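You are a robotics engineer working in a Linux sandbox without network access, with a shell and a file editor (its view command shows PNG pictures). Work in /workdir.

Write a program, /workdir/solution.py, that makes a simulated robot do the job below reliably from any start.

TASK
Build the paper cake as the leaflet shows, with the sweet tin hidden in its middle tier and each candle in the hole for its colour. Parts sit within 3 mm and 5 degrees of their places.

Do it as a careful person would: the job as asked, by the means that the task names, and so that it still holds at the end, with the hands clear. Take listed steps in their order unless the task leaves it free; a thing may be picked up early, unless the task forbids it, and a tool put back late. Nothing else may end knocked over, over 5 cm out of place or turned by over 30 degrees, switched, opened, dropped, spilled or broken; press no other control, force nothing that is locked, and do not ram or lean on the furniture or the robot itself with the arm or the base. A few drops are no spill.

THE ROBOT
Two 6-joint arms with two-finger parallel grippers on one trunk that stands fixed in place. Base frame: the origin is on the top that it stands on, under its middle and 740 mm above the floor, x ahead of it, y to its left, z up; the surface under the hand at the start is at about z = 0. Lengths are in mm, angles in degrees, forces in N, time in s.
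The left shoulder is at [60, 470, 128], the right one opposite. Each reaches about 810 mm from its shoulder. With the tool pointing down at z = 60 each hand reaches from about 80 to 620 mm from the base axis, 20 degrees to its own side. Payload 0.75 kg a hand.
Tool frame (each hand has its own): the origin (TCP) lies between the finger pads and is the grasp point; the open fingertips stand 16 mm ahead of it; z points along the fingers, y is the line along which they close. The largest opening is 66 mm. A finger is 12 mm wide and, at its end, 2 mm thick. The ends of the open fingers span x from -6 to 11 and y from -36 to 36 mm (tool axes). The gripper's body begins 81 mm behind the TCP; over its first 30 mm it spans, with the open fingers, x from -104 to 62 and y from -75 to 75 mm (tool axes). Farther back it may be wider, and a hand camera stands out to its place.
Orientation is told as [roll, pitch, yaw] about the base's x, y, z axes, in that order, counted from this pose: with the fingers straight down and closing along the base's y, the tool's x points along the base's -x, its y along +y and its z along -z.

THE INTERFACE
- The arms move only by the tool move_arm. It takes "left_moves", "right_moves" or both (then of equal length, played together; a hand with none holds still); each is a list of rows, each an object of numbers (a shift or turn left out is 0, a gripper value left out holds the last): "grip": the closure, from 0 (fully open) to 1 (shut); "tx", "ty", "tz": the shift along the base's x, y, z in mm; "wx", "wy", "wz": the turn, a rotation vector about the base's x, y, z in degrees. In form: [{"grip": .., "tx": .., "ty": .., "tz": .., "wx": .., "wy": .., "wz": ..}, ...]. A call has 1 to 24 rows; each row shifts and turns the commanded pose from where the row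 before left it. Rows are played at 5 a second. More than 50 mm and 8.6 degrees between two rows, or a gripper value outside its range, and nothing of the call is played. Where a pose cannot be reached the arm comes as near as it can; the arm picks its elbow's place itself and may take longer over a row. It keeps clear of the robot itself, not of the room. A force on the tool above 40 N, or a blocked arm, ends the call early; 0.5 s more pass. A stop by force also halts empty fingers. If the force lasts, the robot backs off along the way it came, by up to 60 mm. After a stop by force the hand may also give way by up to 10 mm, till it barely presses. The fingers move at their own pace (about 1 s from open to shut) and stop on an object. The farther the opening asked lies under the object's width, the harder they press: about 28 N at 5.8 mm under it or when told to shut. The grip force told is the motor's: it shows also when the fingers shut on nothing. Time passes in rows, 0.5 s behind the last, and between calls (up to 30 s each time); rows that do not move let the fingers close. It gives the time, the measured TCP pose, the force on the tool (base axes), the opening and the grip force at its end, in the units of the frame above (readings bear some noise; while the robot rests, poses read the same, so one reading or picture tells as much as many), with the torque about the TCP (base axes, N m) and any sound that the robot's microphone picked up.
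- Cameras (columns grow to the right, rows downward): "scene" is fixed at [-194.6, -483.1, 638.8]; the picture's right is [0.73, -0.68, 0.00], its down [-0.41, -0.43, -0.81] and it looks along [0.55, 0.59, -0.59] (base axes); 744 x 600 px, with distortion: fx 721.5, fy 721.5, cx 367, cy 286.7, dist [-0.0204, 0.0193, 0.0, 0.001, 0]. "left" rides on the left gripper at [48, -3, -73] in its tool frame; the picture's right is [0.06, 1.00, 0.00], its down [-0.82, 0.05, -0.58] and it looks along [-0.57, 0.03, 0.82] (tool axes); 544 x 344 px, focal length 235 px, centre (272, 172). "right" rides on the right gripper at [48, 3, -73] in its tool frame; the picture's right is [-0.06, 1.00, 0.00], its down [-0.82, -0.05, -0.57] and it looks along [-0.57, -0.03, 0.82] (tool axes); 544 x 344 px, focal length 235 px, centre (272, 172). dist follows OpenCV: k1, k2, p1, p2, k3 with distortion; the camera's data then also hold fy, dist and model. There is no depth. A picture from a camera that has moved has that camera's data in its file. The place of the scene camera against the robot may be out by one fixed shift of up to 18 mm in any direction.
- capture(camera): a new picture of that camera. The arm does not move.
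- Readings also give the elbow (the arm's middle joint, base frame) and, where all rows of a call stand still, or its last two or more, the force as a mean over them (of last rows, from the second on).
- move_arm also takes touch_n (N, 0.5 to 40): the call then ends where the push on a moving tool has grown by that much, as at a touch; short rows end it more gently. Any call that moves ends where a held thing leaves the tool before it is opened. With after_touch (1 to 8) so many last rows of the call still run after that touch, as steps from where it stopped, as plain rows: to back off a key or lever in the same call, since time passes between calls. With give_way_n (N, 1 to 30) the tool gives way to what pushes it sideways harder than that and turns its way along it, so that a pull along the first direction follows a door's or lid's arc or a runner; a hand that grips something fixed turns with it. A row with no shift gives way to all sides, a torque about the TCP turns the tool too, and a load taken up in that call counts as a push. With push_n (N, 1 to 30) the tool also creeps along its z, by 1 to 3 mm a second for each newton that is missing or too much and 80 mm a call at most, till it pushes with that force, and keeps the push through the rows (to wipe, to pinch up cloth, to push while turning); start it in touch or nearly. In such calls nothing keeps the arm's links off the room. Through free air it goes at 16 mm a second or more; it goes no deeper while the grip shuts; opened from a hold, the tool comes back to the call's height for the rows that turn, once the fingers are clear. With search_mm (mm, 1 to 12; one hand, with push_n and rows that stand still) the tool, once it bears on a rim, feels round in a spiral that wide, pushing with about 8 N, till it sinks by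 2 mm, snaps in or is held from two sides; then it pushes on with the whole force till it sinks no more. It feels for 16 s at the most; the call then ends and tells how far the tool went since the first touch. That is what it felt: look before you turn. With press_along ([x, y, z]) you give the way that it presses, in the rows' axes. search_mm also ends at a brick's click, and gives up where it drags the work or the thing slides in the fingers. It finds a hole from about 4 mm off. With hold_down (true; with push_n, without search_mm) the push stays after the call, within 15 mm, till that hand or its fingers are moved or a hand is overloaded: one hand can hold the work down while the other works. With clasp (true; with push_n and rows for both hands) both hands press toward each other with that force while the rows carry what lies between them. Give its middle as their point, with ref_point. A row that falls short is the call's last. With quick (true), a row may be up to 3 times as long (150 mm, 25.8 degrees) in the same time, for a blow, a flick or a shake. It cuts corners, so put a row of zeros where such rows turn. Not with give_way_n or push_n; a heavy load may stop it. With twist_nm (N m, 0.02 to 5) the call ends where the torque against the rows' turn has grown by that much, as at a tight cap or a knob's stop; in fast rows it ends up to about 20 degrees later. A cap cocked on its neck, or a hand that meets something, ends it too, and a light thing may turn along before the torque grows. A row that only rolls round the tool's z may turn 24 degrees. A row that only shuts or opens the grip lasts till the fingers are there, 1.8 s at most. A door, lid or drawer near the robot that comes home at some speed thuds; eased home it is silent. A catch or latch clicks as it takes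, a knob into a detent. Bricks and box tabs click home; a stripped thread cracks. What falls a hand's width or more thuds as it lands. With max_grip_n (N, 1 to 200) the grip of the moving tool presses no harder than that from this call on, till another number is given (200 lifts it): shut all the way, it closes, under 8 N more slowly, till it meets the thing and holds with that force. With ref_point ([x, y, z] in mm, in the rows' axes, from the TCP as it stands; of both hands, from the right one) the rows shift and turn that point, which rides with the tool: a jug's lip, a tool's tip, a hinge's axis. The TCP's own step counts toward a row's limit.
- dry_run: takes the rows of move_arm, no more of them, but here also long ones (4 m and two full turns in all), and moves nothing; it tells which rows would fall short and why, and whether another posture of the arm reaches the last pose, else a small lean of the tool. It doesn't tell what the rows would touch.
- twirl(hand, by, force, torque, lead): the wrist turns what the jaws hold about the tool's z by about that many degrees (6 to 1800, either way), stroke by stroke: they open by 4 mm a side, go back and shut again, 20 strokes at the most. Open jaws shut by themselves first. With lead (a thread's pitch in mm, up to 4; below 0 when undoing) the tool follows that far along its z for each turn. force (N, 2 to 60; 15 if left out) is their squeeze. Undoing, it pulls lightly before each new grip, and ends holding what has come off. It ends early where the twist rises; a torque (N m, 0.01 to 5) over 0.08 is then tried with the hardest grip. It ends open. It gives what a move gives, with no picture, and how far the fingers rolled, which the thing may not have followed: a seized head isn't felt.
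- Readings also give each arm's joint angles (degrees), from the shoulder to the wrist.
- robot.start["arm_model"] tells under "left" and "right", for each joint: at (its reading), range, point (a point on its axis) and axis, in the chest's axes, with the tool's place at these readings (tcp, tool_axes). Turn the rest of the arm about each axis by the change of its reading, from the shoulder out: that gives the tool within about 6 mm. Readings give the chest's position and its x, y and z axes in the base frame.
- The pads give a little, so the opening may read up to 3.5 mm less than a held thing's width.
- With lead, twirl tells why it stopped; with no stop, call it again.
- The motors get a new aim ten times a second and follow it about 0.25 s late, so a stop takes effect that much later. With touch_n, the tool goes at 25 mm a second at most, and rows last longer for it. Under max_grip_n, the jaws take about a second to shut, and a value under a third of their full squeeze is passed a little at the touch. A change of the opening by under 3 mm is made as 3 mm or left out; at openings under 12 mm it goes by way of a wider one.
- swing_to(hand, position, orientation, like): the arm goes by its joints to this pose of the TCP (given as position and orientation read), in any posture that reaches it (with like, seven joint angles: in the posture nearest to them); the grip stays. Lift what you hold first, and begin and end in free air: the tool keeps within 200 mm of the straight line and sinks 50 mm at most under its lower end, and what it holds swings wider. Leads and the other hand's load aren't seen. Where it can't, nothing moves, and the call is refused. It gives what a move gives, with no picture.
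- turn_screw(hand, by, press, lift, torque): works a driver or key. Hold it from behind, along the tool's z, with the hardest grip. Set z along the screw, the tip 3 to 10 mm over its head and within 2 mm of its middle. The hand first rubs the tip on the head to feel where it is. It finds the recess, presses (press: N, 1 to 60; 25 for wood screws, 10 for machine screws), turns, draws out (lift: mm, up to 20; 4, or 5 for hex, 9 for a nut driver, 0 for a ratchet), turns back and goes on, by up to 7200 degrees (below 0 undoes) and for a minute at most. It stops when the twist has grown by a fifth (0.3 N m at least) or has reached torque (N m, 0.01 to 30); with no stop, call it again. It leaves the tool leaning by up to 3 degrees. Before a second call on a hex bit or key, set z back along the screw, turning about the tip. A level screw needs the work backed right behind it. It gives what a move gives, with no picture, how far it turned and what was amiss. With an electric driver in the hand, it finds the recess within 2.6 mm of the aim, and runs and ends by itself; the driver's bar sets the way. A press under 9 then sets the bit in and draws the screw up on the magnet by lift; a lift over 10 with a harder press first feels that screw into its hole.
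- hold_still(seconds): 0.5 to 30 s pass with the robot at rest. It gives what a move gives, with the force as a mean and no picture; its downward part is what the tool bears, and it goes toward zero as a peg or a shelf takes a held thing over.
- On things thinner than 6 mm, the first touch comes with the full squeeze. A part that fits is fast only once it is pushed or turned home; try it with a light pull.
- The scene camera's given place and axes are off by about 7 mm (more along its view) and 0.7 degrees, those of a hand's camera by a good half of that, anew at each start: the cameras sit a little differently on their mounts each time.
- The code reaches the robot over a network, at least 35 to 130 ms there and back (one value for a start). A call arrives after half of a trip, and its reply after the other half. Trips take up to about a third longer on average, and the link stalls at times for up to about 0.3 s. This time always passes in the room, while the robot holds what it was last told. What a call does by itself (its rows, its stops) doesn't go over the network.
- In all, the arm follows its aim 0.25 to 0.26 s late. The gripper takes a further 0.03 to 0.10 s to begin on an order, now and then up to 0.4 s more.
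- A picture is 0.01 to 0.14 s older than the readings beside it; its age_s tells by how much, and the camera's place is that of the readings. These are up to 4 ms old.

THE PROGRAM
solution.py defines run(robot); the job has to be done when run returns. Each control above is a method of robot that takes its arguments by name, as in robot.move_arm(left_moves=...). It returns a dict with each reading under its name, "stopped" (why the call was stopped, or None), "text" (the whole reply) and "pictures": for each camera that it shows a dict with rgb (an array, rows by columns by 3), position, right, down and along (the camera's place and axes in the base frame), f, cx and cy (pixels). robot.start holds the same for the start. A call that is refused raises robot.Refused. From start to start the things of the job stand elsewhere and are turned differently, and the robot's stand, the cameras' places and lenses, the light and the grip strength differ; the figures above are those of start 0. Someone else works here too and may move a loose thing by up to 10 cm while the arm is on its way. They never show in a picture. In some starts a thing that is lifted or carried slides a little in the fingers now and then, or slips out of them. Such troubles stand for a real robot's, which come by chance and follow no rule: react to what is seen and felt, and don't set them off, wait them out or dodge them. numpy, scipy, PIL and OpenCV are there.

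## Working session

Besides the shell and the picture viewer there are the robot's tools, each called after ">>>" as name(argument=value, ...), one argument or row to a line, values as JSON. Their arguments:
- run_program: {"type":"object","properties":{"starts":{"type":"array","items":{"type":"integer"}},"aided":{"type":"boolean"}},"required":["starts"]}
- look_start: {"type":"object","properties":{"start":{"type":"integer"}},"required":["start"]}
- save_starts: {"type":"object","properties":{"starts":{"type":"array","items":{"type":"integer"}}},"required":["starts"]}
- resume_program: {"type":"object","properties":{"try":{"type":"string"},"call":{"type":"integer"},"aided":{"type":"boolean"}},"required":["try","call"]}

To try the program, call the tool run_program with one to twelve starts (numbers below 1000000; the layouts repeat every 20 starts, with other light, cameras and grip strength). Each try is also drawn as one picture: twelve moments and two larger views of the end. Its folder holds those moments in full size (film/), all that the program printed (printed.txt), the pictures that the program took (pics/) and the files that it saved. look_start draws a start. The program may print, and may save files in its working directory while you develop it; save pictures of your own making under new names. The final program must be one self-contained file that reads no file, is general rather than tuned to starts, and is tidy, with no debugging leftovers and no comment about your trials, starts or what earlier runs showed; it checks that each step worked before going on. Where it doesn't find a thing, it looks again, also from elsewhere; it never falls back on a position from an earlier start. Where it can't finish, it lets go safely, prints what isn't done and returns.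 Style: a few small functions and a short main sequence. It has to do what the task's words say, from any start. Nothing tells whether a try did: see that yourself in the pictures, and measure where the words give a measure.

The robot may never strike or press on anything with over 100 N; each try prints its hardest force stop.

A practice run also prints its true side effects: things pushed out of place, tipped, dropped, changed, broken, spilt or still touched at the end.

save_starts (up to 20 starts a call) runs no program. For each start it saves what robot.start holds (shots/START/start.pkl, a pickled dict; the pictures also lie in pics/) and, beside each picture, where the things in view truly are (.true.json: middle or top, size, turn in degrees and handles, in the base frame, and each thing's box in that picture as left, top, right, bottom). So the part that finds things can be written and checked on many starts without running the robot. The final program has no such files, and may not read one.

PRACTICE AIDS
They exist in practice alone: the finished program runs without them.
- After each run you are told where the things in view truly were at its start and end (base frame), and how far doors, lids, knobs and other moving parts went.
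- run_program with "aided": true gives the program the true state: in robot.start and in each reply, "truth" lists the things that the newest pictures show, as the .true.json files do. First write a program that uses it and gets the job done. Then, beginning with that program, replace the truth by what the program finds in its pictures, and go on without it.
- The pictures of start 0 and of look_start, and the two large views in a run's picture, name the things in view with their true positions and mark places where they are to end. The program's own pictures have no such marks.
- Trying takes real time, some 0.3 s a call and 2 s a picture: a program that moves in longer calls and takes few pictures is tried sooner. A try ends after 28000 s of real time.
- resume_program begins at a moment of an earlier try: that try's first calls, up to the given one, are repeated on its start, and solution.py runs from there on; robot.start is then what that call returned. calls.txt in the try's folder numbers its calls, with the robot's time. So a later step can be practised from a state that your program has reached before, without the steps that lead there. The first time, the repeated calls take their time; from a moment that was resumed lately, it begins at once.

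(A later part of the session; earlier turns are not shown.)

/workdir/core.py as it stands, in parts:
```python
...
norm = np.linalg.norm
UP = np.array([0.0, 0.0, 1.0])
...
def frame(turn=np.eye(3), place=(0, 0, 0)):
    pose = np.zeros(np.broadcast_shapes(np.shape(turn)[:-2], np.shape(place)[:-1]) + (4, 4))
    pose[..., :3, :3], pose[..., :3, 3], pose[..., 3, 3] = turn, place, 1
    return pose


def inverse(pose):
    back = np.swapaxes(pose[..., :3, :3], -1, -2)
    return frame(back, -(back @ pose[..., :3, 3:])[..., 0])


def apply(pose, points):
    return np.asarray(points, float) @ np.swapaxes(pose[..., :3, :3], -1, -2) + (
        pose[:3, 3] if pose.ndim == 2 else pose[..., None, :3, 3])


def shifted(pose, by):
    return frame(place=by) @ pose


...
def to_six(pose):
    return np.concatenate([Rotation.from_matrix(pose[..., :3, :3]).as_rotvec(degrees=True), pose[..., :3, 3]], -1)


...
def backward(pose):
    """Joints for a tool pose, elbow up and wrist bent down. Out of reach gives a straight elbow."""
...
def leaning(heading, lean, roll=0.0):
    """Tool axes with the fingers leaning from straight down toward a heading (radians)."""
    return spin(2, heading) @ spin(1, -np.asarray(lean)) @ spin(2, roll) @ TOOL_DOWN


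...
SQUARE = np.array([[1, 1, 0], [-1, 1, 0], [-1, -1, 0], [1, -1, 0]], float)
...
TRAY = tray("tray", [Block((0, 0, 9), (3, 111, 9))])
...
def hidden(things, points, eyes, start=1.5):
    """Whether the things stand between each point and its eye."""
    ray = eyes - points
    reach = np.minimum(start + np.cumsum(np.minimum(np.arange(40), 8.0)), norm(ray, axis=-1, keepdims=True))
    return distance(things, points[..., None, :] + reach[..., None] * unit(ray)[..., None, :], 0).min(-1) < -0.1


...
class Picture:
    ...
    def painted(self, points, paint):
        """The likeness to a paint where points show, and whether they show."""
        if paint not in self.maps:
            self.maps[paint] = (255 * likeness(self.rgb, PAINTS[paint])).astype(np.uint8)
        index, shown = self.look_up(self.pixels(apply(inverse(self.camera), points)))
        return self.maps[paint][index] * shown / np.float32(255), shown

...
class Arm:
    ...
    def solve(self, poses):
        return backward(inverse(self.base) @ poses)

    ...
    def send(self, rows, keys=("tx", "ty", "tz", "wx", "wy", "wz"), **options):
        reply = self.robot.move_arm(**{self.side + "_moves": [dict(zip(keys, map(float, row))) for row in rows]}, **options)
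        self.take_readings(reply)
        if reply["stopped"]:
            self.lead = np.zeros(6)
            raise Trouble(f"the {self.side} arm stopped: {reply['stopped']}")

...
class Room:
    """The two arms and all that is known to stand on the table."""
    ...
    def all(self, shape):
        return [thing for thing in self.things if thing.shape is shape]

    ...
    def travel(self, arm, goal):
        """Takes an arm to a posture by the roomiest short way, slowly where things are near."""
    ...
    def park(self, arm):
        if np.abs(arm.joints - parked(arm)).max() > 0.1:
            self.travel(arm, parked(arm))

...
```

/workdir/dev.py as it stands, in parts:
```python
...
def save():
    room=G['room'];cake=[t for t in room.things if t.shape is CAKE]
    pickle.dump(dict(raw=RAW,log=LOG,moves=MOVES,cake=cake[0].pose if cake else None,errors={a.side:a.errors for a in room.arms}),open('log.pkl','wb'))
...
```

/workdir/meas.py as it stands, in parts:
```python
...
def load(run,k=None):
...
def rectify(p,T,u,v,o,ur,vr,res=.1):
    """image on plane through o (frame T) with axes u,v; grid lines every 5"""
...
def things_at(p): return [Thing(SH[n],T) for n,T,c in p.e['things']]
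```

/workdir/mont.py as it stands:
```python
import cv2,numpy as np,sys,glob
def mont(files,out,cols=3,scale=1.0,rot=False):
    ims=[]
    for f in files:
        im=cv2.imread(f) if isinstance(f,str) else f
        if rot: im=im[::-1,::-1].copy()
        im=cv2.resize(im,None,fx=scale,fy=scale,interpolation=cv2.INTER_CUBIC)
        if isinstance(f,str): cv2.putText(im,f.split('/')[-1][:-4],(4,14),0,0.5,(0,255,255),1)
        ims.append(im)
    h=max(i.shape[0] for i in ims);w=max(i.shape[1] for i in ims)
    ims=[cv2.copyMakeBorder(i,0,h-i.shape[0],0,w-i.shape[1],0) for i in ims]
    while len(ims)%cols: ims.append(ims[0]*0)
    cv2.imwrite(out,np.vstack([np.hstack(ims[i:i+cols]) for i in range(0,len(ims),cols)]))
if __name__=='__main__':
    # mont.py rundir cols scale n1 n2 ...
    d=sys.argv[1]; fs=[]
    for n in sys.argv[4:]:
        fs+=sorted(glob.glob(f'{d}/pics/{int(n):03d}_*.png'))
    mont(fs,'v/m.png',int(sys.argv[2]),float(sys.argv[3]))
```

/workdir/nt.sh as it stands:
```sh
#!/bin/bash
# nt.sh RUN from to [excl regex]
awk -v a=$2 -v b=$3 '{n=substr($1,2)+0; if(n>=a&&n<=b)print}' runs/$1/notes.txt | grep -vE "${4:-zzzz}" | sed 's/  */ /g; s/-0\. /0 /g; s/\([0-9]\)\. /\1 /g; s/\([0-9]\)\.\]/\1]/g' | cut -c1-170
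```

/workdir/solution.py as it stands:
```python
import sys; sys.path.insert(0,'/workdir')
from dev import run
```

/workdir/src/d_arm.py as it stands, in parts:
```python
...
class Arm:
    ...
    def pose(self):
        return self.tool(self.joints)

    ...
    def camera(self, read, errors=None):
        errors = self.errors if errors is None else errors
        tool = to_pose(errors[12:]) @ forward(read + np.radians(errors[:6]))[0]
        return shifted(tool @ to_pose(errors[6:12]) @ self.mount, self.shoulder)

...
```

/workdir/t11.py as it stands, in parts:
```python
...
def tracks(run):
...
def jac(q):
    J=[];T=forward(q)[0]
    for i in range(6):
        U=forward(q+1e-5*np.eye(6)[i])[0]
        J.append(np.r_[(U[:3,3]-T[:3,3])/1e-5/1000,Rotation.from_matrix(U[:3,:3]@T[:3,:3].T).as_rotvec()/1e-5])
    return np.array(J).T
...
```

View /workdir/start0/pics/000_scene.png

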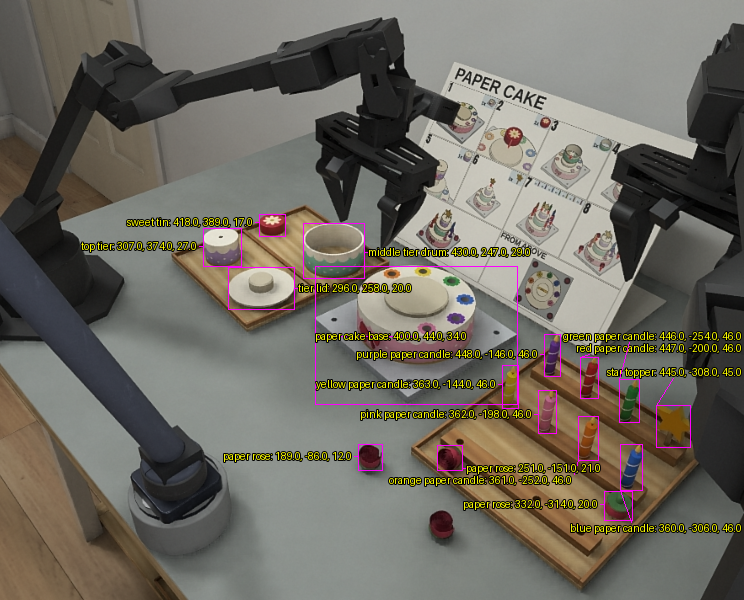

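```bash
cd /workdir; export OMP_NUM_THREADS=1 OPENBLAS_NUM_THREADS=1; cat > t14.py <<'E'
from meas import *
d,A,P=load('runs/016_start0')
th=things_at(P[44]);trays=[t for t in th if 'tray' in t.shape.name]
ims=[]
for t in trays:
    print(t.shape.name,to_six(t.pose))
    c=[p for p in P[:44] if all(p.painted(apply(t.pose,SQUARE*[120,105,0]+17*UP),'wood')[1][:3]) ]
    c=sorted(P[:44],key=lambda p:-p.painted(apply(t.pose,TRAY.edges[:,:3]),'wood')[1].sum()+.1*norm(p.camera[:2,3]-t.pose[:2,3]))
    for p in c[:1]:
        print(P.index(p),p.camera[:3,3]);ims.append(rectify(p,t.pose,[1,0,0],[0,1,0],[0,0,17],(-150,150),(-140,140),.4))
mont(ims,'v/m.png',2,1)
E
python3 t14.py
```

```text
tray [  0.89  -0.56  -4.63 359.07 303.84   0.11]
24 [445.66 171.09 238.23]
rack tray [  -1.35    0.66  179.55  354.68 -221.29   -0.66]
37 [285.28 -63.29 233.51]
```

View /workdir/v/m.png

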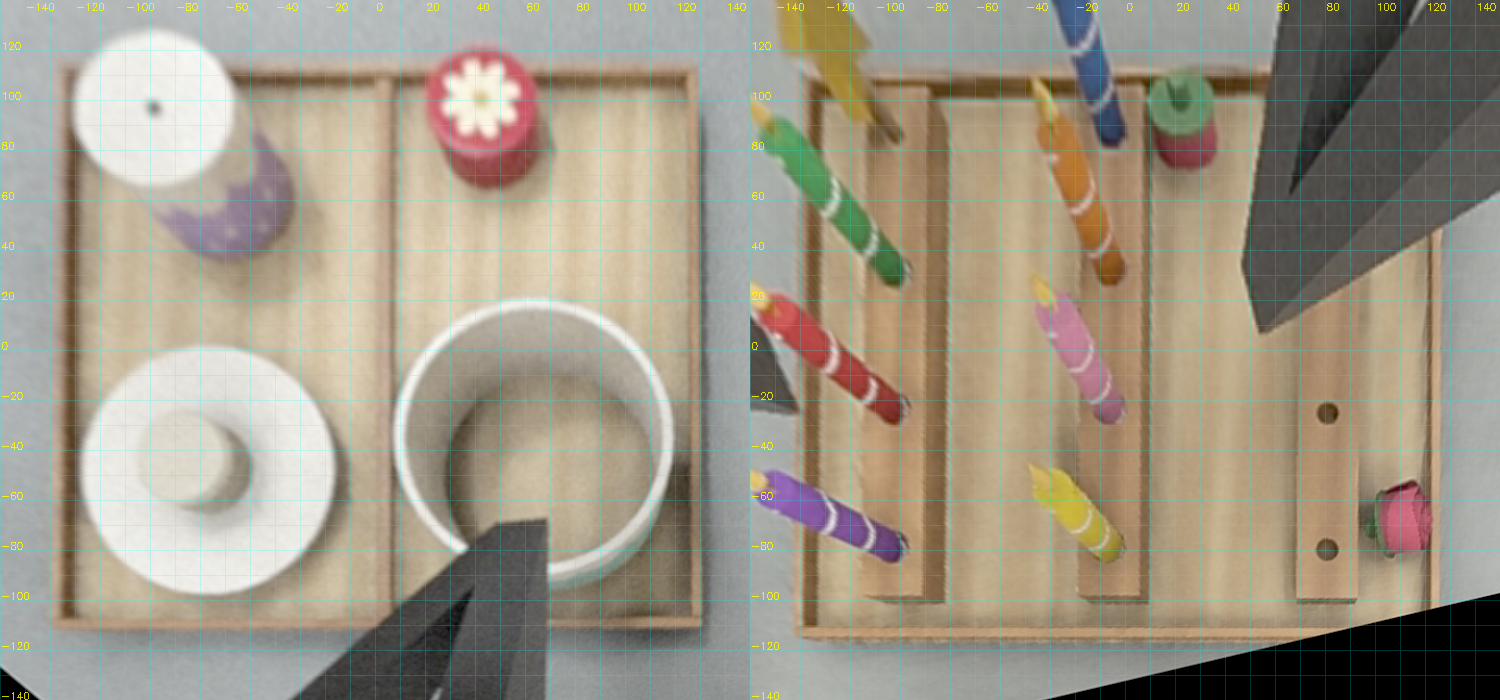

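```bash
cd /workdir; export OMP_NUM_THREADS=1 OPENBLAS_NUM_THREADS=1; cat > t14.py <<'E'
from meas import *
d,A,P=load('runs/016_start0')
th=things_at(P[44]);trays=[t for t in th if 'tray' in t.shape.name]
ims=[]
t=trays[0]
for cx,cy in((120,105),(-128,-105)):
  c=[p for p in P[:50] if p.arm.side=='left' and p.painted(apply(t.pose,[cx,cy,17]),'wood')[1] and not hidden(th[3:-2],apply(t.pose,[cx,cy,27]),p.camera[:3,3])]
  c.sort(key=lambda p:norm(p.camera[:3,3]-apply(t.pose,[cx,cy,17])))
  for p in c[:4]:
    print(P.index(p),(apply(inverse(t.pose),p.camera[:3,3])-[cx,cy,17]).round());ims.append(rectify(p,t.pose,[1,0,0],[0,1,0],[0,0,17],(cx-25,cx+25),(cy-25,cy+25),.14))
mont(ims,'v/m.png',4,1)
E
python3 t14.py
```

```text
42 [ -68. -120.  110.]
44 [-149.  -28.   98.]
41 [-192.    8.  113.]
23 [-146.   31.  179.]
25 [ 49. -40. 233.]
28 [  35. -141.  239.]
27 [ 99.  99. 250.]
23 [102. 241. 179.]
```

View /workdir/v/m.png

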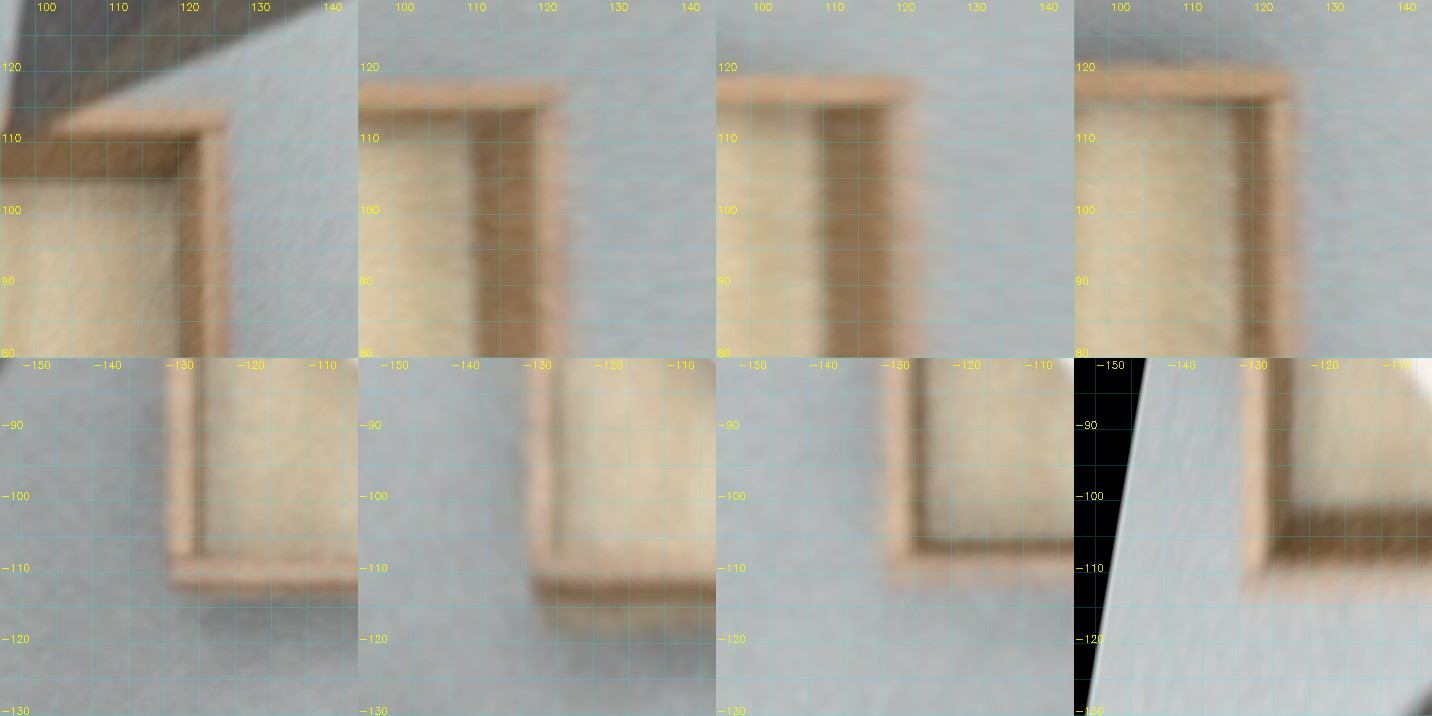

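```bash
cd /workdir; export OMP_NUM_THREADS=1 OPENBLAS_NUM_THREADS=1; grep -rh -o '"name": "[a-z ]*"' shots/*/pics/*.true.json | sort | uniq -c; ls runs/016_start0; grep -i tray -r runs/016_start0/*.txt | head; cat > t14.py <<'E'
from meas import *
d,A,P=load('runs/016_start0')
th=things_at(P[44]);trays=[t for t in th if 'tray' in t.shape.name]
ims=[]
t=trays[1]
for cx,cy in((-120,-100),(100,-100),(0,105)):
  c=[p for p in P if p.arm.side=='right' and p.painted(apply(t.pose,[cx,cy,17]),'wood')[1] and not hidden(th[3:-2],apply(t.pose,[cx,cy,27]),p.camera[:3,3])]
  c.sort(key=lambda p:norm(p.camera[:3,3]-apply(t.pose,[cx,cy,17])))
  k=[];
  for p in c:
    if all(norm(p.camera[:3,3]-q.camera[:3,3])>110 for q in k): k.append(p)
  for p in k[:4]:
    print(P.index(p),(apply(inverse(t.pose),p.camera[:3,3])-[cx,cy,17]).round());ims.append(rectify(p,t.pose,[1,0,0],[0,1,0],[0,0,17],(cx-35,cx+35),(cy-25,cy+25),.2))
mont(ims,'v/m.png',4,1)
E
python3 t14.py
```

```text
     60 "name": "blue paper candle"
     60 "name": "green paper candle"
     60 "name": "middle tier drum"
     60 "name": "orange paper candle"
     60 "name": "paper cake base"
    183 "name": "paper rose"
     60 "name": "pink paper candle"
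     57 "name": "purple paper candle"
     60 "name": "red paper candle"
     60 "name": "star topper"
     60 "name": "sweet tin"
     60 "name": "tier lid"
     60 "name": "top tier"
     60 "name": "yellow paper candle"
calls.txt
film
film.png
log.pkl
notes.txt
ov
pics
printed.txt
solution.py
runs/016_start0/notes.txt:[130 #40] stock tray c1.79 s0.76 t1.1 mid[359.  303.7   9.1] moved[0. 0. 0.]
runs/016_start0/notes.txt:[130 #40] stock tray c1.93 s0.74 t1.0 mid[ 354.5 -221.2    8.3] moved[0. 0. 0.]
98 [ 96. -31. 157.]
9 [ 23.   6. 260.]
37 [187. -56. 219.]
15 [ 121. -144.  321.]
103 [ 75. -86. 111.]
37 [-33. -56. 219.]
33 [-49.  57. 226.]
16 [-239.  -21.  218.]
86 [-157.   85.  149.]
99 [-112. -181.  154.]
33 [  51. -148.  226.]
31 [ 67. 117. 242.]
```

View /workdir/v/m.png

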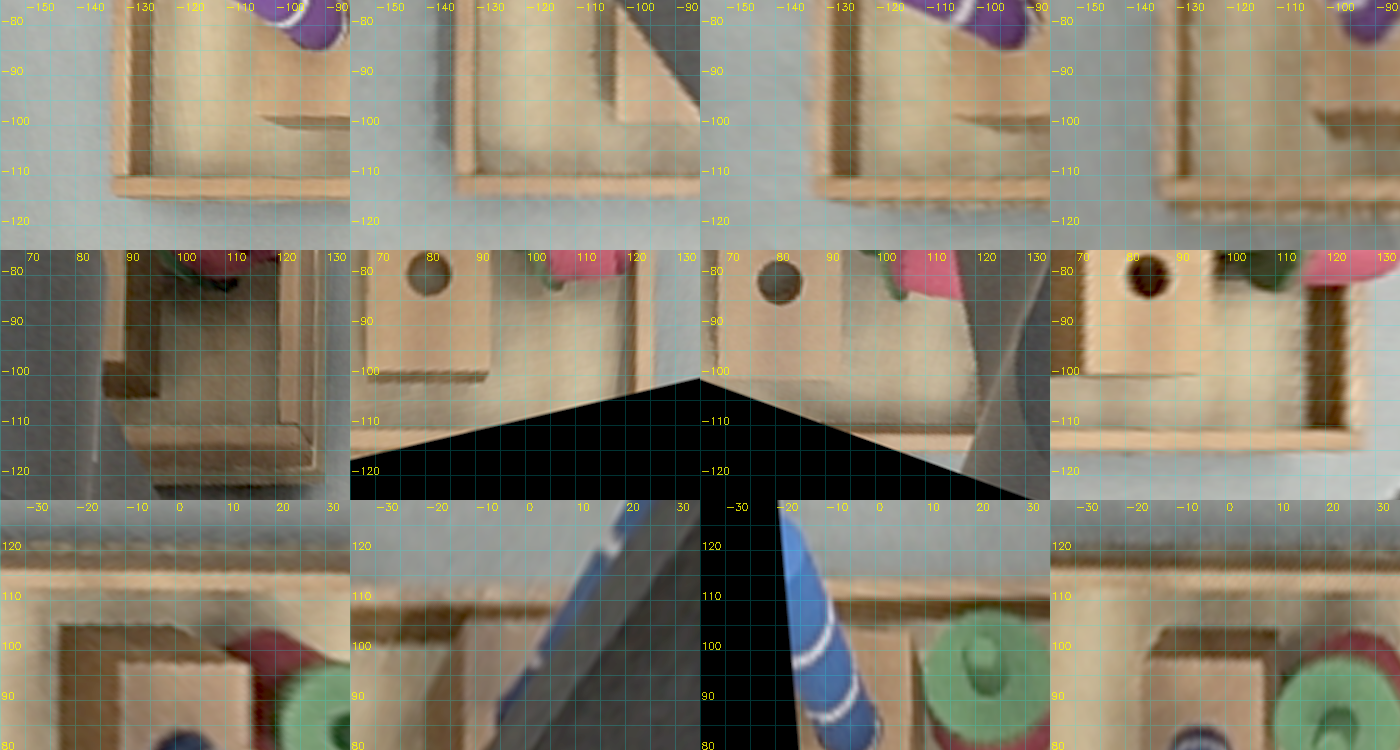

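```bash
cd /workdir; grep -n "red candle" runs/016_start4/notes.txt | head -3; ./nt.sh 016_start4 330 2000 "miss|lower " | head -90
```

```text
10:[120 #39] stock red candle c0.44 s0.56 t4.0 mid[ 447.1 -187.2   46.1] moved[0. 0. 0.]
223:[489 #117] examine red candle c0.54 s0.79 t0.3 mid[ 448.  -188.7   46.2] moved[ 0.9 -1.5  0.1]
224:[489 #117] in place? red candle [-110.8 256.  -37.5] 0.3 0.0
[332 #87] confirm star s0.52 n25 d[ 0.3 0.7 0.3 -0.4 0.1 0.3] tip[-0.81 0.3 0.31]
[339 #87] gripped star 7.4 [-0.3 -0.1 -0.4 -0.3 1.8 0.5] 
[345 #89] cake cake base s0.67 n309 d[0 0 0 -0.5 -0.7 0 ] tip[-0.54 -0.72 0 ]
[345 #89] held star s0.41 n57 d[ 1.8 -0.5 1.5 0.8 0.1 -1.3] tip[ 0.35 -1.17 1.03] #88:[ 0.1 -0.2 -0.2] #89:[-0.9 -0.6 0.7] False 
[349 #91] cake cake base s0.67 n298 d[ 0 0 0 0.5 -0.5 0 ] tip[ 0.5 -0.5 0.01]
[349 #91] held star s0.37 n57 d[-0.2 1.7 0 0.5 -1.1 0 ] tip[-0.24 -2.02 -0.14] #90:[ 0.2 -0.7 -1 ] #91:[-0.3 -1.6 0.7] False 
[352 #91] settled [-0.1 0 22.4] 2.0
[354 #91] lowered [0.2 0.7 18 ] 1.1
[359 #93] cake cake base s0.44 n186 d[0 0 -0.1 1.3 -1.9 0 ] tip[ 1.26 -1.91 0 ]
[359 #93] held star s0.43 n66 d[ 0.2 0.4 0.4 0.8 -1.9 0.6] tip[ 1.09 -1.75 -0.8 ] #92:[ 0.4 -2.3 -2.7] #93:[ 0.8 -3.2 0.1] False 
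[360 #93] settled [-0.6 0.3 21.3] 0.5
[362 #93] lowered [-0.5 0.1 13.7] 0.3
[374 #96] examine star c0.45 s0.51 t3.6 mid[297.6 46.7 163.4] moved[ -1.7 2.6 -12.5]
[374 #96] in place? star [3.2 -1.1 1 ] 3.6 61.4
[374 #96] plan star left lean-1 z52 to[301 45 125] t0 [ 2.5 1 -9999 0.1 0.1 0.3]
[377 #97] confirm star s0.46 n21 d[-1.3 -1 -0.4 0.1 -1.1 1.1] tip[ 0.75 -1.9 1.17]
[385 #97] gripped star 7.7 [0 0 -0.1 -0.9 0.4 -0.8] 
[393 #99] cake cake base s0.60 n316 d[ 0 0 0.2 -1.3 3.9 0 ] tip[-1.28 3.88 0 ]
[393 #99] held star s0.40 n54 d[-0.5 0.2 -0.3 1.6 -0.8 -0.4] tip[1.86 0.2 0.48] #98:[0.7 0.4 0.8] #99:[1.2 0.5 1.4] False 
[397 #101] cake cake base s0.60 n292 d[ 0 0 -0.2 0.3 -0.6 0 ] tip[ 0.29 -0.56 0 ]
[397 #101] held star s0.42 n63 d[-1.9 -0.4 -0.1 0 -0.5 1 ] tip[-0.44 -1.1 -0.99] #100:[ 0.4 -0.1 -0.2] #101:[1.4 1 0.7] False 
[403 #101] settled [0.4 -0.5 23.2] 2.0
[405 #101] lowered [0.6 -0.7 17.5] 2.6
[410 #103] cake cake base s0.32 n157 d[0 0 -0.5 1.1 -0.1 0 ] tip[ 1.06 -0.08 0 ]
[410 #103] held star s0.36 n55 d[ 0.1 0 0.4 0.6 0 -0.3] tip[0.65 0.03 0.31] #102:[-1.2 -0.9 -2.7] #103:[2 1 1.1] False 
[416 #103] settled [-0.1 -0.1 22.2] 0.3
[420 #103] lowered [-0.7 -0.6 1.1] 0.2
[433 #106] examine star c0.37 s0.42 t2.3 mid[298.3 48.5 163.4] moved[-1.3 0 -0.3]
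[433 #106] in place? star [2.5 0.3 1.1] 2.3 0.6
[433 #106] plan star left lean-0 z55 to[301 49 125] t0 [ 2.5 1 -9999 0.1 0.1 0.3]
[436 #107] confirm star s0.54 n25 d[ 0.8 0.2 0.3 -0.6 0.5 0.8] tip[-0.77 1.07 0.82]
[444 #107] gripped star 7.7 [-0.2 0 -0.7 1 0.6 1.3] 
[451 #109] cake cake base s0.70 n365 d[ 0 0 0.6 -1.5 0.1 0 ] tip[-1.45 0.12 0 ]
[451 #109] held star s0.41 n54 d[-1.6 -0.6 -0.4 1 0.9 -2 ] tip[ 0.15 -2.53 2.08] #108:[ 0.4 -0.6 0.2] #109:[ 1.2 -0.8 1.7] False 
[455 #111] cake cake base s0.68 n332 d[0 0 -0.1 0.2 -0.2 0 ] tip[ 0.24 -0.2 0 ]
[455 #111] held star s0.37 n55 d[ 0.2 0.1 0 0.1 0 0.2] tip[ 0.24 0.17 -0.2 ] #110:[ 0.7 -0.4 -0.6] #111:[ 1.1 -0.7 0.3] False 
[460 #111] settled [-0.3 0.1 21.1] 0.1
[466 #111] lowered [0.1 -0.8 0.6] 0.7
[479 #114] examine star c0.51 s0.54 t0.4 mid[299.1 50.2 163.1] moved[ 0.1 1.3 -0.2]
[479 #114] in place? star [0.6 -1.6 0.8] 0.4 0.7
[489 #117] examine red candle c0.54 s0.79 t0.3 mid[ 448 -188.7 46.2] moved[ 0.9 -1.5 0.1]
[489 #117] in place? red candle [-110.8 256 -37.5] 0.3 0.0
[489 #117] plan red candle right lean28 z49 to[128 56 0] t0 [5 2 1 0.2 0.2 0.1]
[494 #118] confirm red candle s0.81 n42 d[ 0 1 0 -0.9 0.1 -0.4] tip[-1.52 0.16 -0.38]
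[504 #118] gripped red candle 10.9 [0.1 -0.2 -0.6 -0.7 0.4 0.8] 
[510 #120] held red candle s0.47 n52 d[ 0.1 -0.6 -0.1 -0.5 0 -0.2] tip[-0.71 0.53 0.44] #119:[ 0.3 0.3 -0.7] #120:[0 0 0] False 
[514 #122] held red candle s0.44 n48 d[-0.2 0.1 0.1 0.1 -0.1 -0.1] tip[ 0.1 -0.13 0.02] #121:[-0.7 0.8 -1.1] #122:[0 0 0] False 
[514 #122] settled [-0.4 0.5 4 ] 0.2
[518 #122] lowered [-0.3 0.4 -0.3] 0.4
[530 #125] examine red candle c0.42 s0.68 t0.7 mid[129.2 55.9 38 ] moved[ 0.8 -0.8 0.2]
[530 #125] in place? red candle [227.8 39.7 -46.1] 0.7 0.0
[530 #125] plan red candle left lean-27 z41 to[360 76 46] t0 [ 2.5 1 -9999 0.2 0.2 0.1]
[535 #126] confirm red candle s1.00 n12 d[ 0.3 -0.2 0 -0.3 -0.4 0 ] tip[-0.18 -0.24 0.01]
[541 #126] gripped red candle 10.7 [0.9 0.2 -0.2 1.4 -5.1 2.6] 
[547 #128] cake cake base s0.56 n261 d[0 0 0.1 0.1 -0.1 0 ] tip[ 0.06 -0.05 0 ]
[547 #128] held red candle s0.44 n43 d[-1.7 -1.7 -0.9 -2 -1.2 -1.6] tip[3.34 1.76 0.55] #127:[ 0.1 -0.3 0.2] #128:[ 1.3 1.6 -4.7] False 
[551 #130] cake cake base s0.79 n329 d[0 0 0 -0.1 -0.1 0 ] tip[-0.12 -0.06 0 ]
[551 #130] held red candle s0.31 n23 d[-0.2 0.5 -0.1 2 -0.7 -0.9] tip[-1.29 -1.15 1.75] #129:[-0.1 0.2 0.1] #130:[ 0.2 -0.2 0 ] False 
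[557 #130] settled [0.9 -0.5 18.8] 0.8
[561 #130] lowered [1 -1.4 -1.1] 0.9
[572 #133] examine red candle c0.43 s0.67 t1.8 mid[359.8 77.6 83 ] moved[-1.1 3.1 0.2]
[572 #133] in place? red candle [-0.4 -1 -1.4] 1.9 0.0
[581 #136] examine orange candle c0.57 s0.79 t0.4 mid[ 363.2 -243.3 46.1] moved[ 0.1 -0.1 0.4]
[581 #136] in place? orange candle [-23.1 273.8 -39.4] 0.5 0.0
[581 #136] plan orange candle right lean-41 z45 to[363 31 47] t0 [ 2.8 1 -9999 0.3 0.4 0.2]
[585 #137] confirm orange candle s0.94 n47 d[-0.7 -0.1 0 -0.3 -0.1 1.9] tip[-0.22 -0.61 1.86]
[590 #137] gripped orange candle 10.8 [0.4 -0.1 -0.2 0 -0.1 1.2] 
[598 #139] cake cake base s0.62 n350 d[0 0 0 0.3 -0.5 0 ] tip[ 0.3 -0.54 -0.01]
[598 #139] held orange candle s0.32 n28 d[ 2.1 0 1.7 0.2 -0.6 -0.9] tip[-1.84 -2.09 0.76] #138:[0.3 0.2 0.8] #139:[ 0.2 0 0.3] False 
[602 #141] cake cake base s0.60 n307 d[0 0 -0.1 0 0.4 0 ] tip[-0.01 0.42 -0.01]
[602 #141] held orange candle s0.34 n31 d[-0.1 -0.2 -0.1 0.1 -0.2 -0.5] tip[ 0.18 -0.36 0.36] #140:[0.4 0.2 0.9] #141:[0.2 0 0.5] False 
[608 #141] settled [0.3 0.4 19.5] 1.5
[610 #141] lowered [0.3 1 12.8] 1.9
[615 #143] cake cake base s0.60 n309 d[ 0 0 0.1 -0.3 0.2 0 ] tip[-0.26 0.22 -0.01]
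[615 #143] held orange candle s0.36 n33 d[ 1.2 0.5 1 0 0 0 ] tip[-1.21 -0.52 0.02] #142:[-0.6 -0.6 0.2] #143:[0.2 0.1 0.2] False 
[621 #143] settled [0.7 0.8 18.9] 1.4
[623 #143] lowered [-0.4 2.2 13.1] 1.1
[628 #145] cake cake base s0.56 n294 d[ 0 0 0.2 0 -0.4 0 ] tip[ 0.04 -0.44 0 ]
[628 #145] held orange candle s0.31 n30 d[ 0.5 -2.3 0.2 0 -1.6 -0.5] tip[-0.19 -2.9 0.13] #144:[-1 -1.5 -0.4] #145:[ 0.2 0 0.8] False 
[633 #145] settled [0.2 -0.6 18 ] 2.5
[635 #145] lowered [-0.4 1.3 12.9] 2.0
[640 #147] cake cake base s0.53 n285 d[ 0 0 0.2 -0.5 -0.5 0.1] tip[-0.53 -0.51 0 ]
[640 #147] held orange candle s0.32 n32 d[-0.8 -1.4 -0.8 -0.9 -1.1 -0.4] tip[ 1.12 -1.66 -0.54] #146:[-1.7 -2.4 -0.2] #147:[ 0.5 -0.3 2.1] False 
[646 #147] settled [0.6 0 16.3] 2.4
[648 #147] lowered [0.7 1.5 12.6] 2.5
[653 #149] cake cake base s0.42 n235 d[0 0 -0.3 -1.5 -0.3 0.2] tip[-1.51 -0.32 -0.01]
[653 #149] held orange candle s0.28 n28 d[-0.6 -1.8 -0.7 -1.9 -1 -1.2] tip[ 2.16 -2.93 -0.67] #148:[-0.7 -2.9 2.5] #149:[ 1.1 -1.5 3.6] False 
[659 #149] settled [-0.8 0.3 18.3] 2.1
[660 #149] lowered [-0.3 0.8 15.5] 2.4
[665 #151] cake cake base s0.16 n104 d[0 0 0 -4.4 -1.6 0.5] tip[-4.4 -1.59 0 ]
```

```bash
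cd /workdir; ./nt.sh 016_start4 535 561 | grep -v -E "cake|held"; ./nt.sh 016_start4 603 636 | grep -v -E "cake|held"; cat t11.py; cat exp.py
```

```text
[535 #126] confirm red candle s1.00 n12 d[ 0.3 -0.2 0 -0.3 -0.4 0 ] tip[-0.18 -0.24 0.01]
[536 #126] miss [-0.4 0.1 -0.3]
[537 #126] lower 32.7 4.1 [2 -4.8 -28.7]
[538 #126] lower 7 0.1 [0.5 -0.9 -6.9]
[539 #126] lower 1.2 0.3 [0 0 -1.1]
[541 #126] gripped red candle 10.7 [0.9 0.2 -0.2 1.4 -5.1 2.6] 
[551 #130] miss [-1.2 -0.5 4 ]
[552 #130] miss [-0.3 -0.5 -0.5]
[553 #130] miss [-0.3 0.4 -1.2]
[554 #130] miss [1.1 -0.7 2.5]
[555 #130] miss [-0.2 0.1 -1.3]
[556 #130] miss [-0.6 1.1 -2 ]
[557 #130] settled [0.9 -0.5 18.8] 0.8
[558 #130] lower 7 1.1 [0.4 -0.7 -5.9]
[559 #130] lower 5.9 0.2 [-0.2 -0.3 -6.8]
[560 #130] lower 6.8 0.7 [0 0.3 -6.3]
[561 #130] lower 0.8 0.6 [-0.1 -0.2 -0.9]
[561 #130] lowered [1 -1.4 -1.1] 0.9
[603 #141] miss [0.5 -0.9 4.8]
[604 #141] miss [0.5 0.7 4.4]
[605 #141] miss [-0.9 -0.2 -1 ]
[606 #141] miss [-0.5 -0.3 0.5]
[607 #141] miss [0.1 0.6 2.3]
[608 #141] settled [0.3 0.4 19.5] 1.5
[609 #141] lower 7 0.7 [-0.2 -0.5 -6.3]
[610 #141] lower 6.3 6.7 [0.3 1 -0.3]
[610 #141] lowered [0.3 1 12.8] 1.9
[615 #143] miss [-2.8 0.1 5.4]
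[616 #143] miss [1.7 2.1 3.8]
[617 #143] miss [-1 0.1 -4 ]
[618 #143] miss [-0.7 -0.8 -3.5]
[619 #143] miss [0.2 -0.4 -1 ]
[620 #143] miss [-0.1 -0.6 -1 ]
[621 #143] settled [0.7 0.8 18.9] 1.4
[622 #143] lower 7 1.6 [-0.9 -0.1 -5.4]
[623 #143] lower 5.4 6.6 [-0.1 1.5 -0.4]
[623 #143] lowered [-0.4 2.2 13.1] 1.1
[628 #145] miss [-0.9 -4.1 -2.1]
[629 #145] miss [1.7 1.9 12.6]
[630 #145] miss [-1.9 -0.5 -3.9]
[631 #145] miss [-0.4 0.1 1.1]
[632 #145] miss [-0.4 0.1 0.7]
[633 #145] miss [0.1 0 1 ]
[633 #145] settled [0.2 -0.6 18 ] 2.5
[634 #145] lower 7 2.1 [0 0.3 -4.9]
[635 #145] lower 4.9 6.7 [-0.6 1.6 -0.3]
[635 #145] lowered [-0.4 1.3 12.9] 2.0
import sys,pickle; sys.path.insert(0,'/workdir')
from core import *
np.set_printoptions(precision=2,suppress=True,linewidth=190)
def tracks(run):
    d=pickle.load(open(f'runs/{run}/log.pkl','rb'));raw=d['raw'];st=raw[0][2]
    out={}
    for side in ('left','right'):
        sh=np.array(st['arm_model'][side]['point'][1])+st['chest position']
        def rd(o): return frame(Rotation.from_euler('xyz',o[side+'_orientation'],degrees=True).as_matrix()@TOOL_DOWN,np.array(o[side+'_position'])-sh)
        R=TOOL_DOWN.copy();p=rd(st)[:3,3].copy();L=[]
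        for n,(name,k,o) in enumerate(raw):
            if name!='move_arm' : continue
            rows=k.get(side+'_moves');P=[frame(R,p)]
            for r in rows or []:
                p=p+[r.get(a,0) for a in('tx','ty','tz')];R=Rotation.from_rotvec([r.get(a,0) for a in('wx','wy','wz')],degrees=True).as_matrix()@R;P.append(frame(R,p))
            L.append(dict(n=n,P=np.array(P),read=rd(o),F=np.r_[o[side+'_contact_force'],o[side+'_torque']],stopped=o['stopped'],own=rows is not None,t=o['time_s'],ja=o[side+'_joint angles'],op=o[side+'_opening']))
            if o['stopped']: break
        out[side]=L
    return out,d
def jac(q):
    J=[];T=forward(q)[0]
    for i in range(6):
        U=forward(q+1e-5*np.eye(6)[i])[0]
        J.append(np.r_[(U[:3,3]-T[:3,3])/1e-5/1000,Rotation.from_matrix(U[:3,:3]@T[:3,:3].T).as_rotvec()/1e-5])
    return np.array(J).T
if __name__=='__main__':
    T,d=tracks(sys.argv[1]);side=sys.argv[2];a,b=int(sys.argv[3]),int(sys.argv[4])
    prev=None
    for e in T[side]:
        q=backward(e['read']);c=backward(shifted(e['P'],[0,0,8]))
        if a<=e['n']<=b and prev is not None:
            print(e['n'],len(c)-1,'dc',np.degrees(c[-1]-c[0]),'dq',np.degrees(q-prev),'c-q',np.degrees(c[-1]-q),'tau',jac(q).T@e['F'])
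        prev=q
import sys,pickle; sys.path.insert(0,'/workdir')
from core import *
np.set_printoptions(precision=2,suppress=True,linewidth=190)
def run(robot):
    f=open('out.txt','w');room=Room(robot);room.floor=60
    for arm,place,lean,head in ((room.arms[0],[330,100,150],0,0),(room.arms[1],[330,-30,160],30,0),(room.arms[1],[300,-60,160],30,50)):
        room.park(room.other(arm))
        place=np.array(place,float);h=np.arctan2(*(place-arm.shoulder)[1::-1]);T=frame(leaning(h+np.radians(head),np.radians(lean)),place)
        out=spin(2,h)[:,0];tan=spin(2,h)[:,1];tip=T[:3,:3].T@[0,0,-45]
        def mv(steps,still=1): arm.send([dict(zip(('tx','ty','tz'),map(float,s))) for s in steps]+[{}]*still)
        for variant in ('V2','V2slow','V3','V4'):
            room.travel(arm,arm.solve(shifted(T,40*UP)));arm.line(T,5)
            goal=apply(T,tip)+[1,1,0];E=[];W=[]
            for k in range(9):
                e=apply(arm.pose,tip)-goal;E.append([e@out,e@tan,e[2]])
                w=0
                if k>1:
                    p=apply(arm.pose,tip);mv([-1.5*UP]*2);w=3;d=apply(arm.pose,tip)-p;W.append([d@out,d@tan,d[2]])
                g=1 if k<2 else .6
                if variant=='V2': mv([(10+w)*UP-7*tan-g*e,4*UP+7*tan]+[-3.5*UP]*4)
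                if variant=='V2slow': mv([(10+w)*UP-7*tan-g*e,4*UP+4*tan,3*tan]+[-3*UP]*3+[-2*UP,-1.5*UP,-1.5*UP])
                if variant=='V4': mv([(14+w)*UP-8*tan-g*e,np.zeros(3)]+[-3.5*UP+2*tan]*4)
                if variant=='V3':
                    aim=shifted(arm.tool(arm.aimed),-g*e)
                    if w: mv([w*UP],0)
                    q=arm.solve(aim);up=arm.solve(shifted(aim,7*UP));s=np.where(q-up>0,1,-1);s[0]=1
                    back=q-s*np.maximum(np.abs(q-up),np.radians(.2))
                    arm.play(np.array([back,back,*np.linspace(back,q,4)[1:]]),True)
            E=np.array(E);W=np.array(W)
            print(arm.side,lean,head,variant,'\n rad',E[:,0],'\n tan',E[:,1],'\n z  ',E[:,2],'\n wander',W.mean(0),W.std(0),file=f,flush=True)
            arm.aimed=arm.read
```

```bash
cd /workdir; export OMP_NUM_THREADS=1 OPENBLAS_NUM_THREADS=1; cat > t15.py <<'E'
from t11 import *
KP=np.array([43,265,227,78,37,10.4])
T,d=tracks(sys.argv[1]);side=sys.argv[2];a,b=int(sys.argv[3]),int(sys.argv[4])
for e in T[side]:
    if a<=e['n']<=b:
        q=backward(e['read']);c=backward(shifted(e['P'],[0,0,8]))
        ex=np.degrees(jac(q).T@e['F']/KP)
        print(e['n'],len(c)-1,'exc',np.degrees(np.ptp(c,axis=0)).round(1),'c-q',np.degrees(c[-1]-q),'tau/kp',ex, 't',e['t'])
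print(np.degrees(q))
E
python3 t15.py 016_start4 left 549 561; python3 t15.py 016_start4 right 602 622; sed -n 552,555p runs/016_start4/calls.txt | cut -c1-400
```

```text
549 5 exc [0.1 1.7 0.9 0.2 1.2 0.3] c-q [ 0.08  0.53 -0.78 -0.5  -0.23 -0.16] tau/kp [ 0.53 -0.36 -0.32 -0.18 -0.28 -0.29] t 1313.3
552 11 exc [0.6 0.7 1.7 0.1 2.1 1.1] c-q [ 0.07  0.59 -1.01 -0.35  0.02 -0.15] tau/kp [-0.44 -0.2  -0.01 -0.09  0.73 -0.22] t 1316.4
553 11 exc [0.6 0.7 1.7 0.1 2.2 1.1] c-q [ 0.02  0.36 -0.89 -0.28 -0.23 -0.42] tau/kp [-0.38 -0.16 -0.04 -0.07  0.5  -0.18] t 1319.8
554 11 exc [0.6 0.7 1.9 0.1 2.3 1.2] c-q [ 0.05  0.37 -0.27 -0.39 -0.54 -0.15] tau/kp [-0.36 -0.29 -0.16 -0.28  0.34 -0.51] t 1322.5
555 11 exc [0.6 0.8 1.6 0.1 2.1 1.1] c-q [ 0.01  0.23 -0.52 -0.29 -0.45 -0.34] tau/kp [-0.04 -0.2  -0.09 -0.19  0.24 -0.36] t 1325.5
556 11 exc [0.6 0.7 1.8 0.1 2.2 1.2] c-q [ 0.03  0.29 -0.9  -0.44 -0.26 -0.33] tau/kp [-0.71 -0.02  0.22 -0.04  1.22  0.11] t 1328.9
557 11 exc [0.6 0.7 2.1 0.1 2.4 1.2] c-q [-0.02  0.33 -0.48 -0.32 -0.4  -0.13] tau/kp [ 0.16 -0.27 -0.22 -0.13 -0.07 -0.49] t 1331.6
558 6 exc [0.  0.3 0.8 0.  1.  0.4] c-q [-0.01  0.32 -0.23 -0.3  -0.54  0.15] tau/kp [-0.06 -0.49 -0.53 -0.3  -0.94 -0.15] t 1333.4
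559 5 exc [0.  0.3 0.6 0.  0.9 0.3] c-q [-0.02  0.21 -0.25 -0.24 -0.54 -0.09] tau/kp [-0.11 -0.32 -0.32 -0.28 -0.4  -0.21] t 1335.4
560 6 exc [0.  0.4 0.7 0.  1.  0.4] c-q [-0.06  0.35 -0.4  -0.25 -0.54 -0.12] tau/kp [-0.13 -0.23 -0.09 -0.12  0.45 -0.32] t 1337.2
561 3 exc [0.  0.  0.1 0.  0.1 0. ] c-q [-0.04  0.33 -0.39 -0.24 -0.52 -0.1 ] tau/kp [ 0.03 -0.35 -0.24 -0.2   0.11 -0.26] t 1338.3
[-44.62  36.96  67.87 -21.43  83.02 -64.57]
603 11 exc [0.8 0.9 2.3 0.3 1.7 1.9] c-q [-0.13 -1.52 -0.98  0.56  0.32  0.24] tau/kp [-1.61 -0.04 -0.49  0.15 -3.16  0.38] t 1434.7
604 11 exc [0.8 0.7 2.2 0.3 1.7 1.9] c-q [-0.1  -1.36 -0.49  0.5   0.09  0.16] tau/kp [-0.27  0.03 -0.19  0.07 -1.37  0.22] t 1437.5
605 11 exc [0.7 0.8 2.1 0.3 1.7 1.9] c-q [-0.19 -1.35 -1.    0.55  0.42  0.23] tau/kp [-1.61 -0.13 -0.54  0.2  -2.99  0.22] t 1440.2
606 11 exc [0.7 0.7 2.5 0.4 1.9 2. ] c-q [-0.18 -1.3  -0.91  0.57  0.25  0.21] tau/kp [-1.15 -0.02 -0.38  0.16 -2.41  0.42] t 1443.0
607 11 exc [0.7 0.7 2.3 0.3 1.7 1.9] c-q [-0.17 -1.11 -0.92  0.47  0.37  0.24] tau/kp [-0.81 -0.19 -0.43  0.28 -1.99  0.37] t 1445.7
608 11 exc [0.7 0.8 2.1 0.3 1.7 1.8] c-q [-0.17 -1.11 -0.63  0.51  0.19  0.1 ] tau/kp [-0.56 -0.16 -0.28  0.17 -1.14  0.25] t 1448.5
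609 6 exc [0.  0.2 1.  0.2 0.8 0.9] c-q [-0.12 -1.   -0.76  0.38  0.23  0.3 ] tau/kp [-1.14 -0.39 -0.59  0.43 -2.19  0.47] t 1450.2
610 6 exc [0.  0.2 0.8 0.2 0.7 0.8] c-q [ 0.06 -0.66 -0.57 -0.3   0.1   0.22] tau/kp [-2.34 -0.88 -1.01  0.8  -2.83  0.25] t 1452.0
611 3 exc [0.  0.2 0.9 0.2 0.8 0.8] c-q [ 0.08 -0.88 -1.28 -0.11  0.49  0.72] tau/kp [ 1.72 -0.01  0.21  0.03  1.45 -0.58] t 1453.1
612 4 exc [0.  1.4 1.1 0.3 1.2 1. ] c-q [ 0.08 -2.1  -1.82  0.08  0.58  1.05] tau/kp [-0.18  0.54  0.24 -0.36 -0.73 -0.44] t 1454.5
613 4 exc [0.7 2.7 3.1 0.2 1.7 2.1] c-q [ 0.32 -0.12 -2.34  0.24  0.89  1.26] tau/kp [ 2.    0.2   0.73 -0.45  4.14 -0.49] t 1455.8
616 11 exc [0.9 1.  2.9 0.3 2.  1.8] c-q [ 0.22 -0.59 -0.63  0.61  0.25  0.13] tau/kp [-0.53 -0.26 -0.25  0.2  -0.56  0.39] t 1459.1
617 11 exc [0.7 1.  2.4 0.3 2.  1.8] c-q [ 0.23 -1.1  -0.59  0.28  0.24  0.22] tau/kp [-2.06 -0.54 -0.76  0.5  -2.79  0.51] t 1461.8
618 11 exc [0.7 0.6 3.1 0.4 2.4 2.1] c-q [ 0.2  -1.05 -0.95  0.46  0.37  0.33] tau/kp [-2.21 -0.32 -0.54  0.21 -2.31  0.53] t 1464.6
619 11 exc [0.7 0.6 3.2 0.4 2.4 2.2] c-q [ 0.21 -0.95 -1.02  0.56  0.44  0.31] tau/kp [-0.67 -0.27 -0.44  0.32 -1.78  0.31] t 1467.3
620 11 exc [0.7 0.6 2.7 0.3 2.1 1.9] c-q [ 0.23 -0.87 -1.29  0.54  0.52  0.38] tau/kp [-1.36 -0.17 -0.42  0.2  -2.1   0.29] t 1470.1
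621 11 exc [0.7 0.6 2.9 0.3 2.2 1.9] c-q [ 0.25 -0.91 -0.79  0.58  0.34  0.21] tau/kp [ 0.08 -0.18 -0.18  0.16 -0.38  0.21] t 1472.8
622 6 exc [0.  0.2 1.  0.2 0.8 0.9] c-q [ 0.22 -0.69 -0.94  0.47  0.38  0.29] tau/kp [-1.2  -0.43 -0.52  0.35 -1.66  0.41] t 1474.6
[43.86 45.2  52.07 45.51 78.82 86.76]
552 1316.4 s move_arm
553 1319.8 s move_arm
554 1322.5 s move_arm
555 1325.5 s move_arm
```

```bash
cd /workdir; export OMP_NUM_THREADS=1 OPENBLAS_NUM_THREADS=1; for r in 012 013 014 015; do ls runs/${r}_start0 | tr '\n' ' '; wc -l runs/${r}_start0/calls.txt; done; cat t12.py | head -40; cat > exp.py <<'E'
import sys,pickle; sys.path.insert(0,'/workdir')
from core import *
import dev
def run(robot):
    room=Room(robot);room.floor=60;arm=room.arms[0];room.park(room.arms[1]);marks=[]
    place=np.array([330,100,170.]);h=np.arctan2(*(place-arm.shoulder)[1::-1]);T=frame(leaning(h+.3,np.radians(20)),place)
    room.travel(arm,arm.solve(T))
    for step,n in ((1,24),(4,8),(12,3)):
        for s in (-1,1):
            marks.append((len(dev.RAW),step*s))
            for _ in range(n): arm.send([[0,0,s*step]])
    for s in (1,-1):
        marks.append((len(dev.RAW),'wy'))
        for _ in range(12): arm.send([[0,0,0,0,.15*s,0]])
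    dev.MOVES+=marks;dev.save()
E
echo 'import sys; sys.path.insert(0,"/workdir")
from exp import run' > solution.py
```

```text
calls.txt film film.png out.txt printed.txt solution.py 234 runs/012_start0/calls.txt
calls.txt film film.png out.txt printed.txt solution.py 376 runs/013_start0/calls.txt
calls.txt film film.png out.txt printed.txt solution.py 185 runs/014_start0/calls.txt
calls.txt film film.png out.txt pics printed.txt solution.py 239 runs/015_start0/calls.txt
from t11 import *
T,d=tracks('011_start0')
for side in ('left','right'):
    D=[]
    for e in T[side]:
        ja=np.array(e['ja'])[[0,1,3,4,5,6]];q=np.degrees(backward(e['read']))
        D.append(np.r_[q,ja])
    D=np.array(D)
    sg=np.sign([np.corrcoef(D[:,i],D[:,6+i])[0,1] for i in range(6)])
    R=D[:,:6]-sg*D[:,6:]
    print(side,sg,R.mean(0),R.std(0))
    if side=='left':
        for e,r,x in zip(T[side],R-R.mean(0),D):
            if 368<=e['n']<=390: print(e['n'],e['t'],r,x[6:],e['read'][:3,3])
# idle arm
prev=None
for e in T['right']:
    if 341<=e['n']<=362: print(e['n'],e['t'],e['own'],np.degrees(backward(e['read'])),e['ja'],e['read'][:3,3])
```

>>> run_program(
  starts=[0],
  aided=true,
)

```text
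start 0: the program ran to its end; ended at 84 s after 96 calls; force stops 0; side effects: none; picture: runs/017_start0/film.png
truly, at the start (base frame, mm): paper cake base middle [400.0, 44.0, 34.0], turned -95.0 degrees; middle tier drum middle [430.0, 247.0, 29.0], turned -95.0 degrees; sweet tin middle [418.0, 389.0, 17.0], turned 56.0 degrees; tier lid middle [296.0, 258.0, 20.0], turned -95.0 degrees; top tier middle [307.0, 374.0, 27.0], turned -95.0 degrees; star topper middle [445.0, -308.0, 45.0], turned -91.0 degrees; red paper candle middle [447.0, -200.0, 46.0], turned -91.0 degrees; orange paper candle middle [361.0, -252.0, 46.0], turned -91.0 degrees; yellow paper candle middle [363.0, -144.0, 46.0], turned -91.0 degrees; green paper candle middle [446.0, -254.0, 46.0], turned -91.0 degrees; blue paper candle middle [360.0, -306.0, 46.0], turned -91.0 degrees; purple paper candle middle [448.0, -146.0, 46.0], turned -91.0 degrees; pink paper candle middle [362.0, -198.0, 46.0], turned -91.0 degrees; paper rose middle [189.0, -86.0, 12.0], turned -24.0 degrees; paper rose middle [251.0, -151.0, 21.0], turned -65.0 degrees; paper rose middle [332.0, -314.0, 20.0], turned -19.0 degrees
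truly, at the end (base frame, mm): paper cake base middle [400.0, 44.0, 34.0], turned -95.0 degrees; middle tier drum middle [430.0, 247.0, 29.0], turned -95.0 degrees; sweet tin middle [418.0, 389.0, 17.0], turned 56.0 degrees; tier lid middle [296.0, 258.0, 20.0], turned -95.0 degrees; top tier middle [307.0, 374.0, 27.0], turned -95.0 degrees; star topper middle [445.0, -308.0, 45.0], turned -91.0 degrees; red paper candle middle [447.0, -200.0, 46.0], turned -91.0 degrees; orange paper candle middle [361.0, -252.0, 46.0], turned -91.0 degrees; yellow paper candle middle [363.0, -144.0, 46.0], turned -91.0 degrees; green paper candle middle [446.0, -254.0, 46.0], turned -91.0 degrees; blue paper candle middle [360.0, -306.0, 46.0], turned -91.0 degrees; purple paper candle middle [448.0, -146.0, 46.0], turned -91.0 degrees; pink paper candle middle [362.0, -198.0, 46.0], turned -91.0 degrees; paper rose middle [189.0, -86.0, 12.0], turned -24.0 degrees; paper rose middle [251.0, -151.0, 21.0], turned -65.0 degrees; paper rose middle [332.0, -314.0, 20.0], turned -19.0 degrees
```

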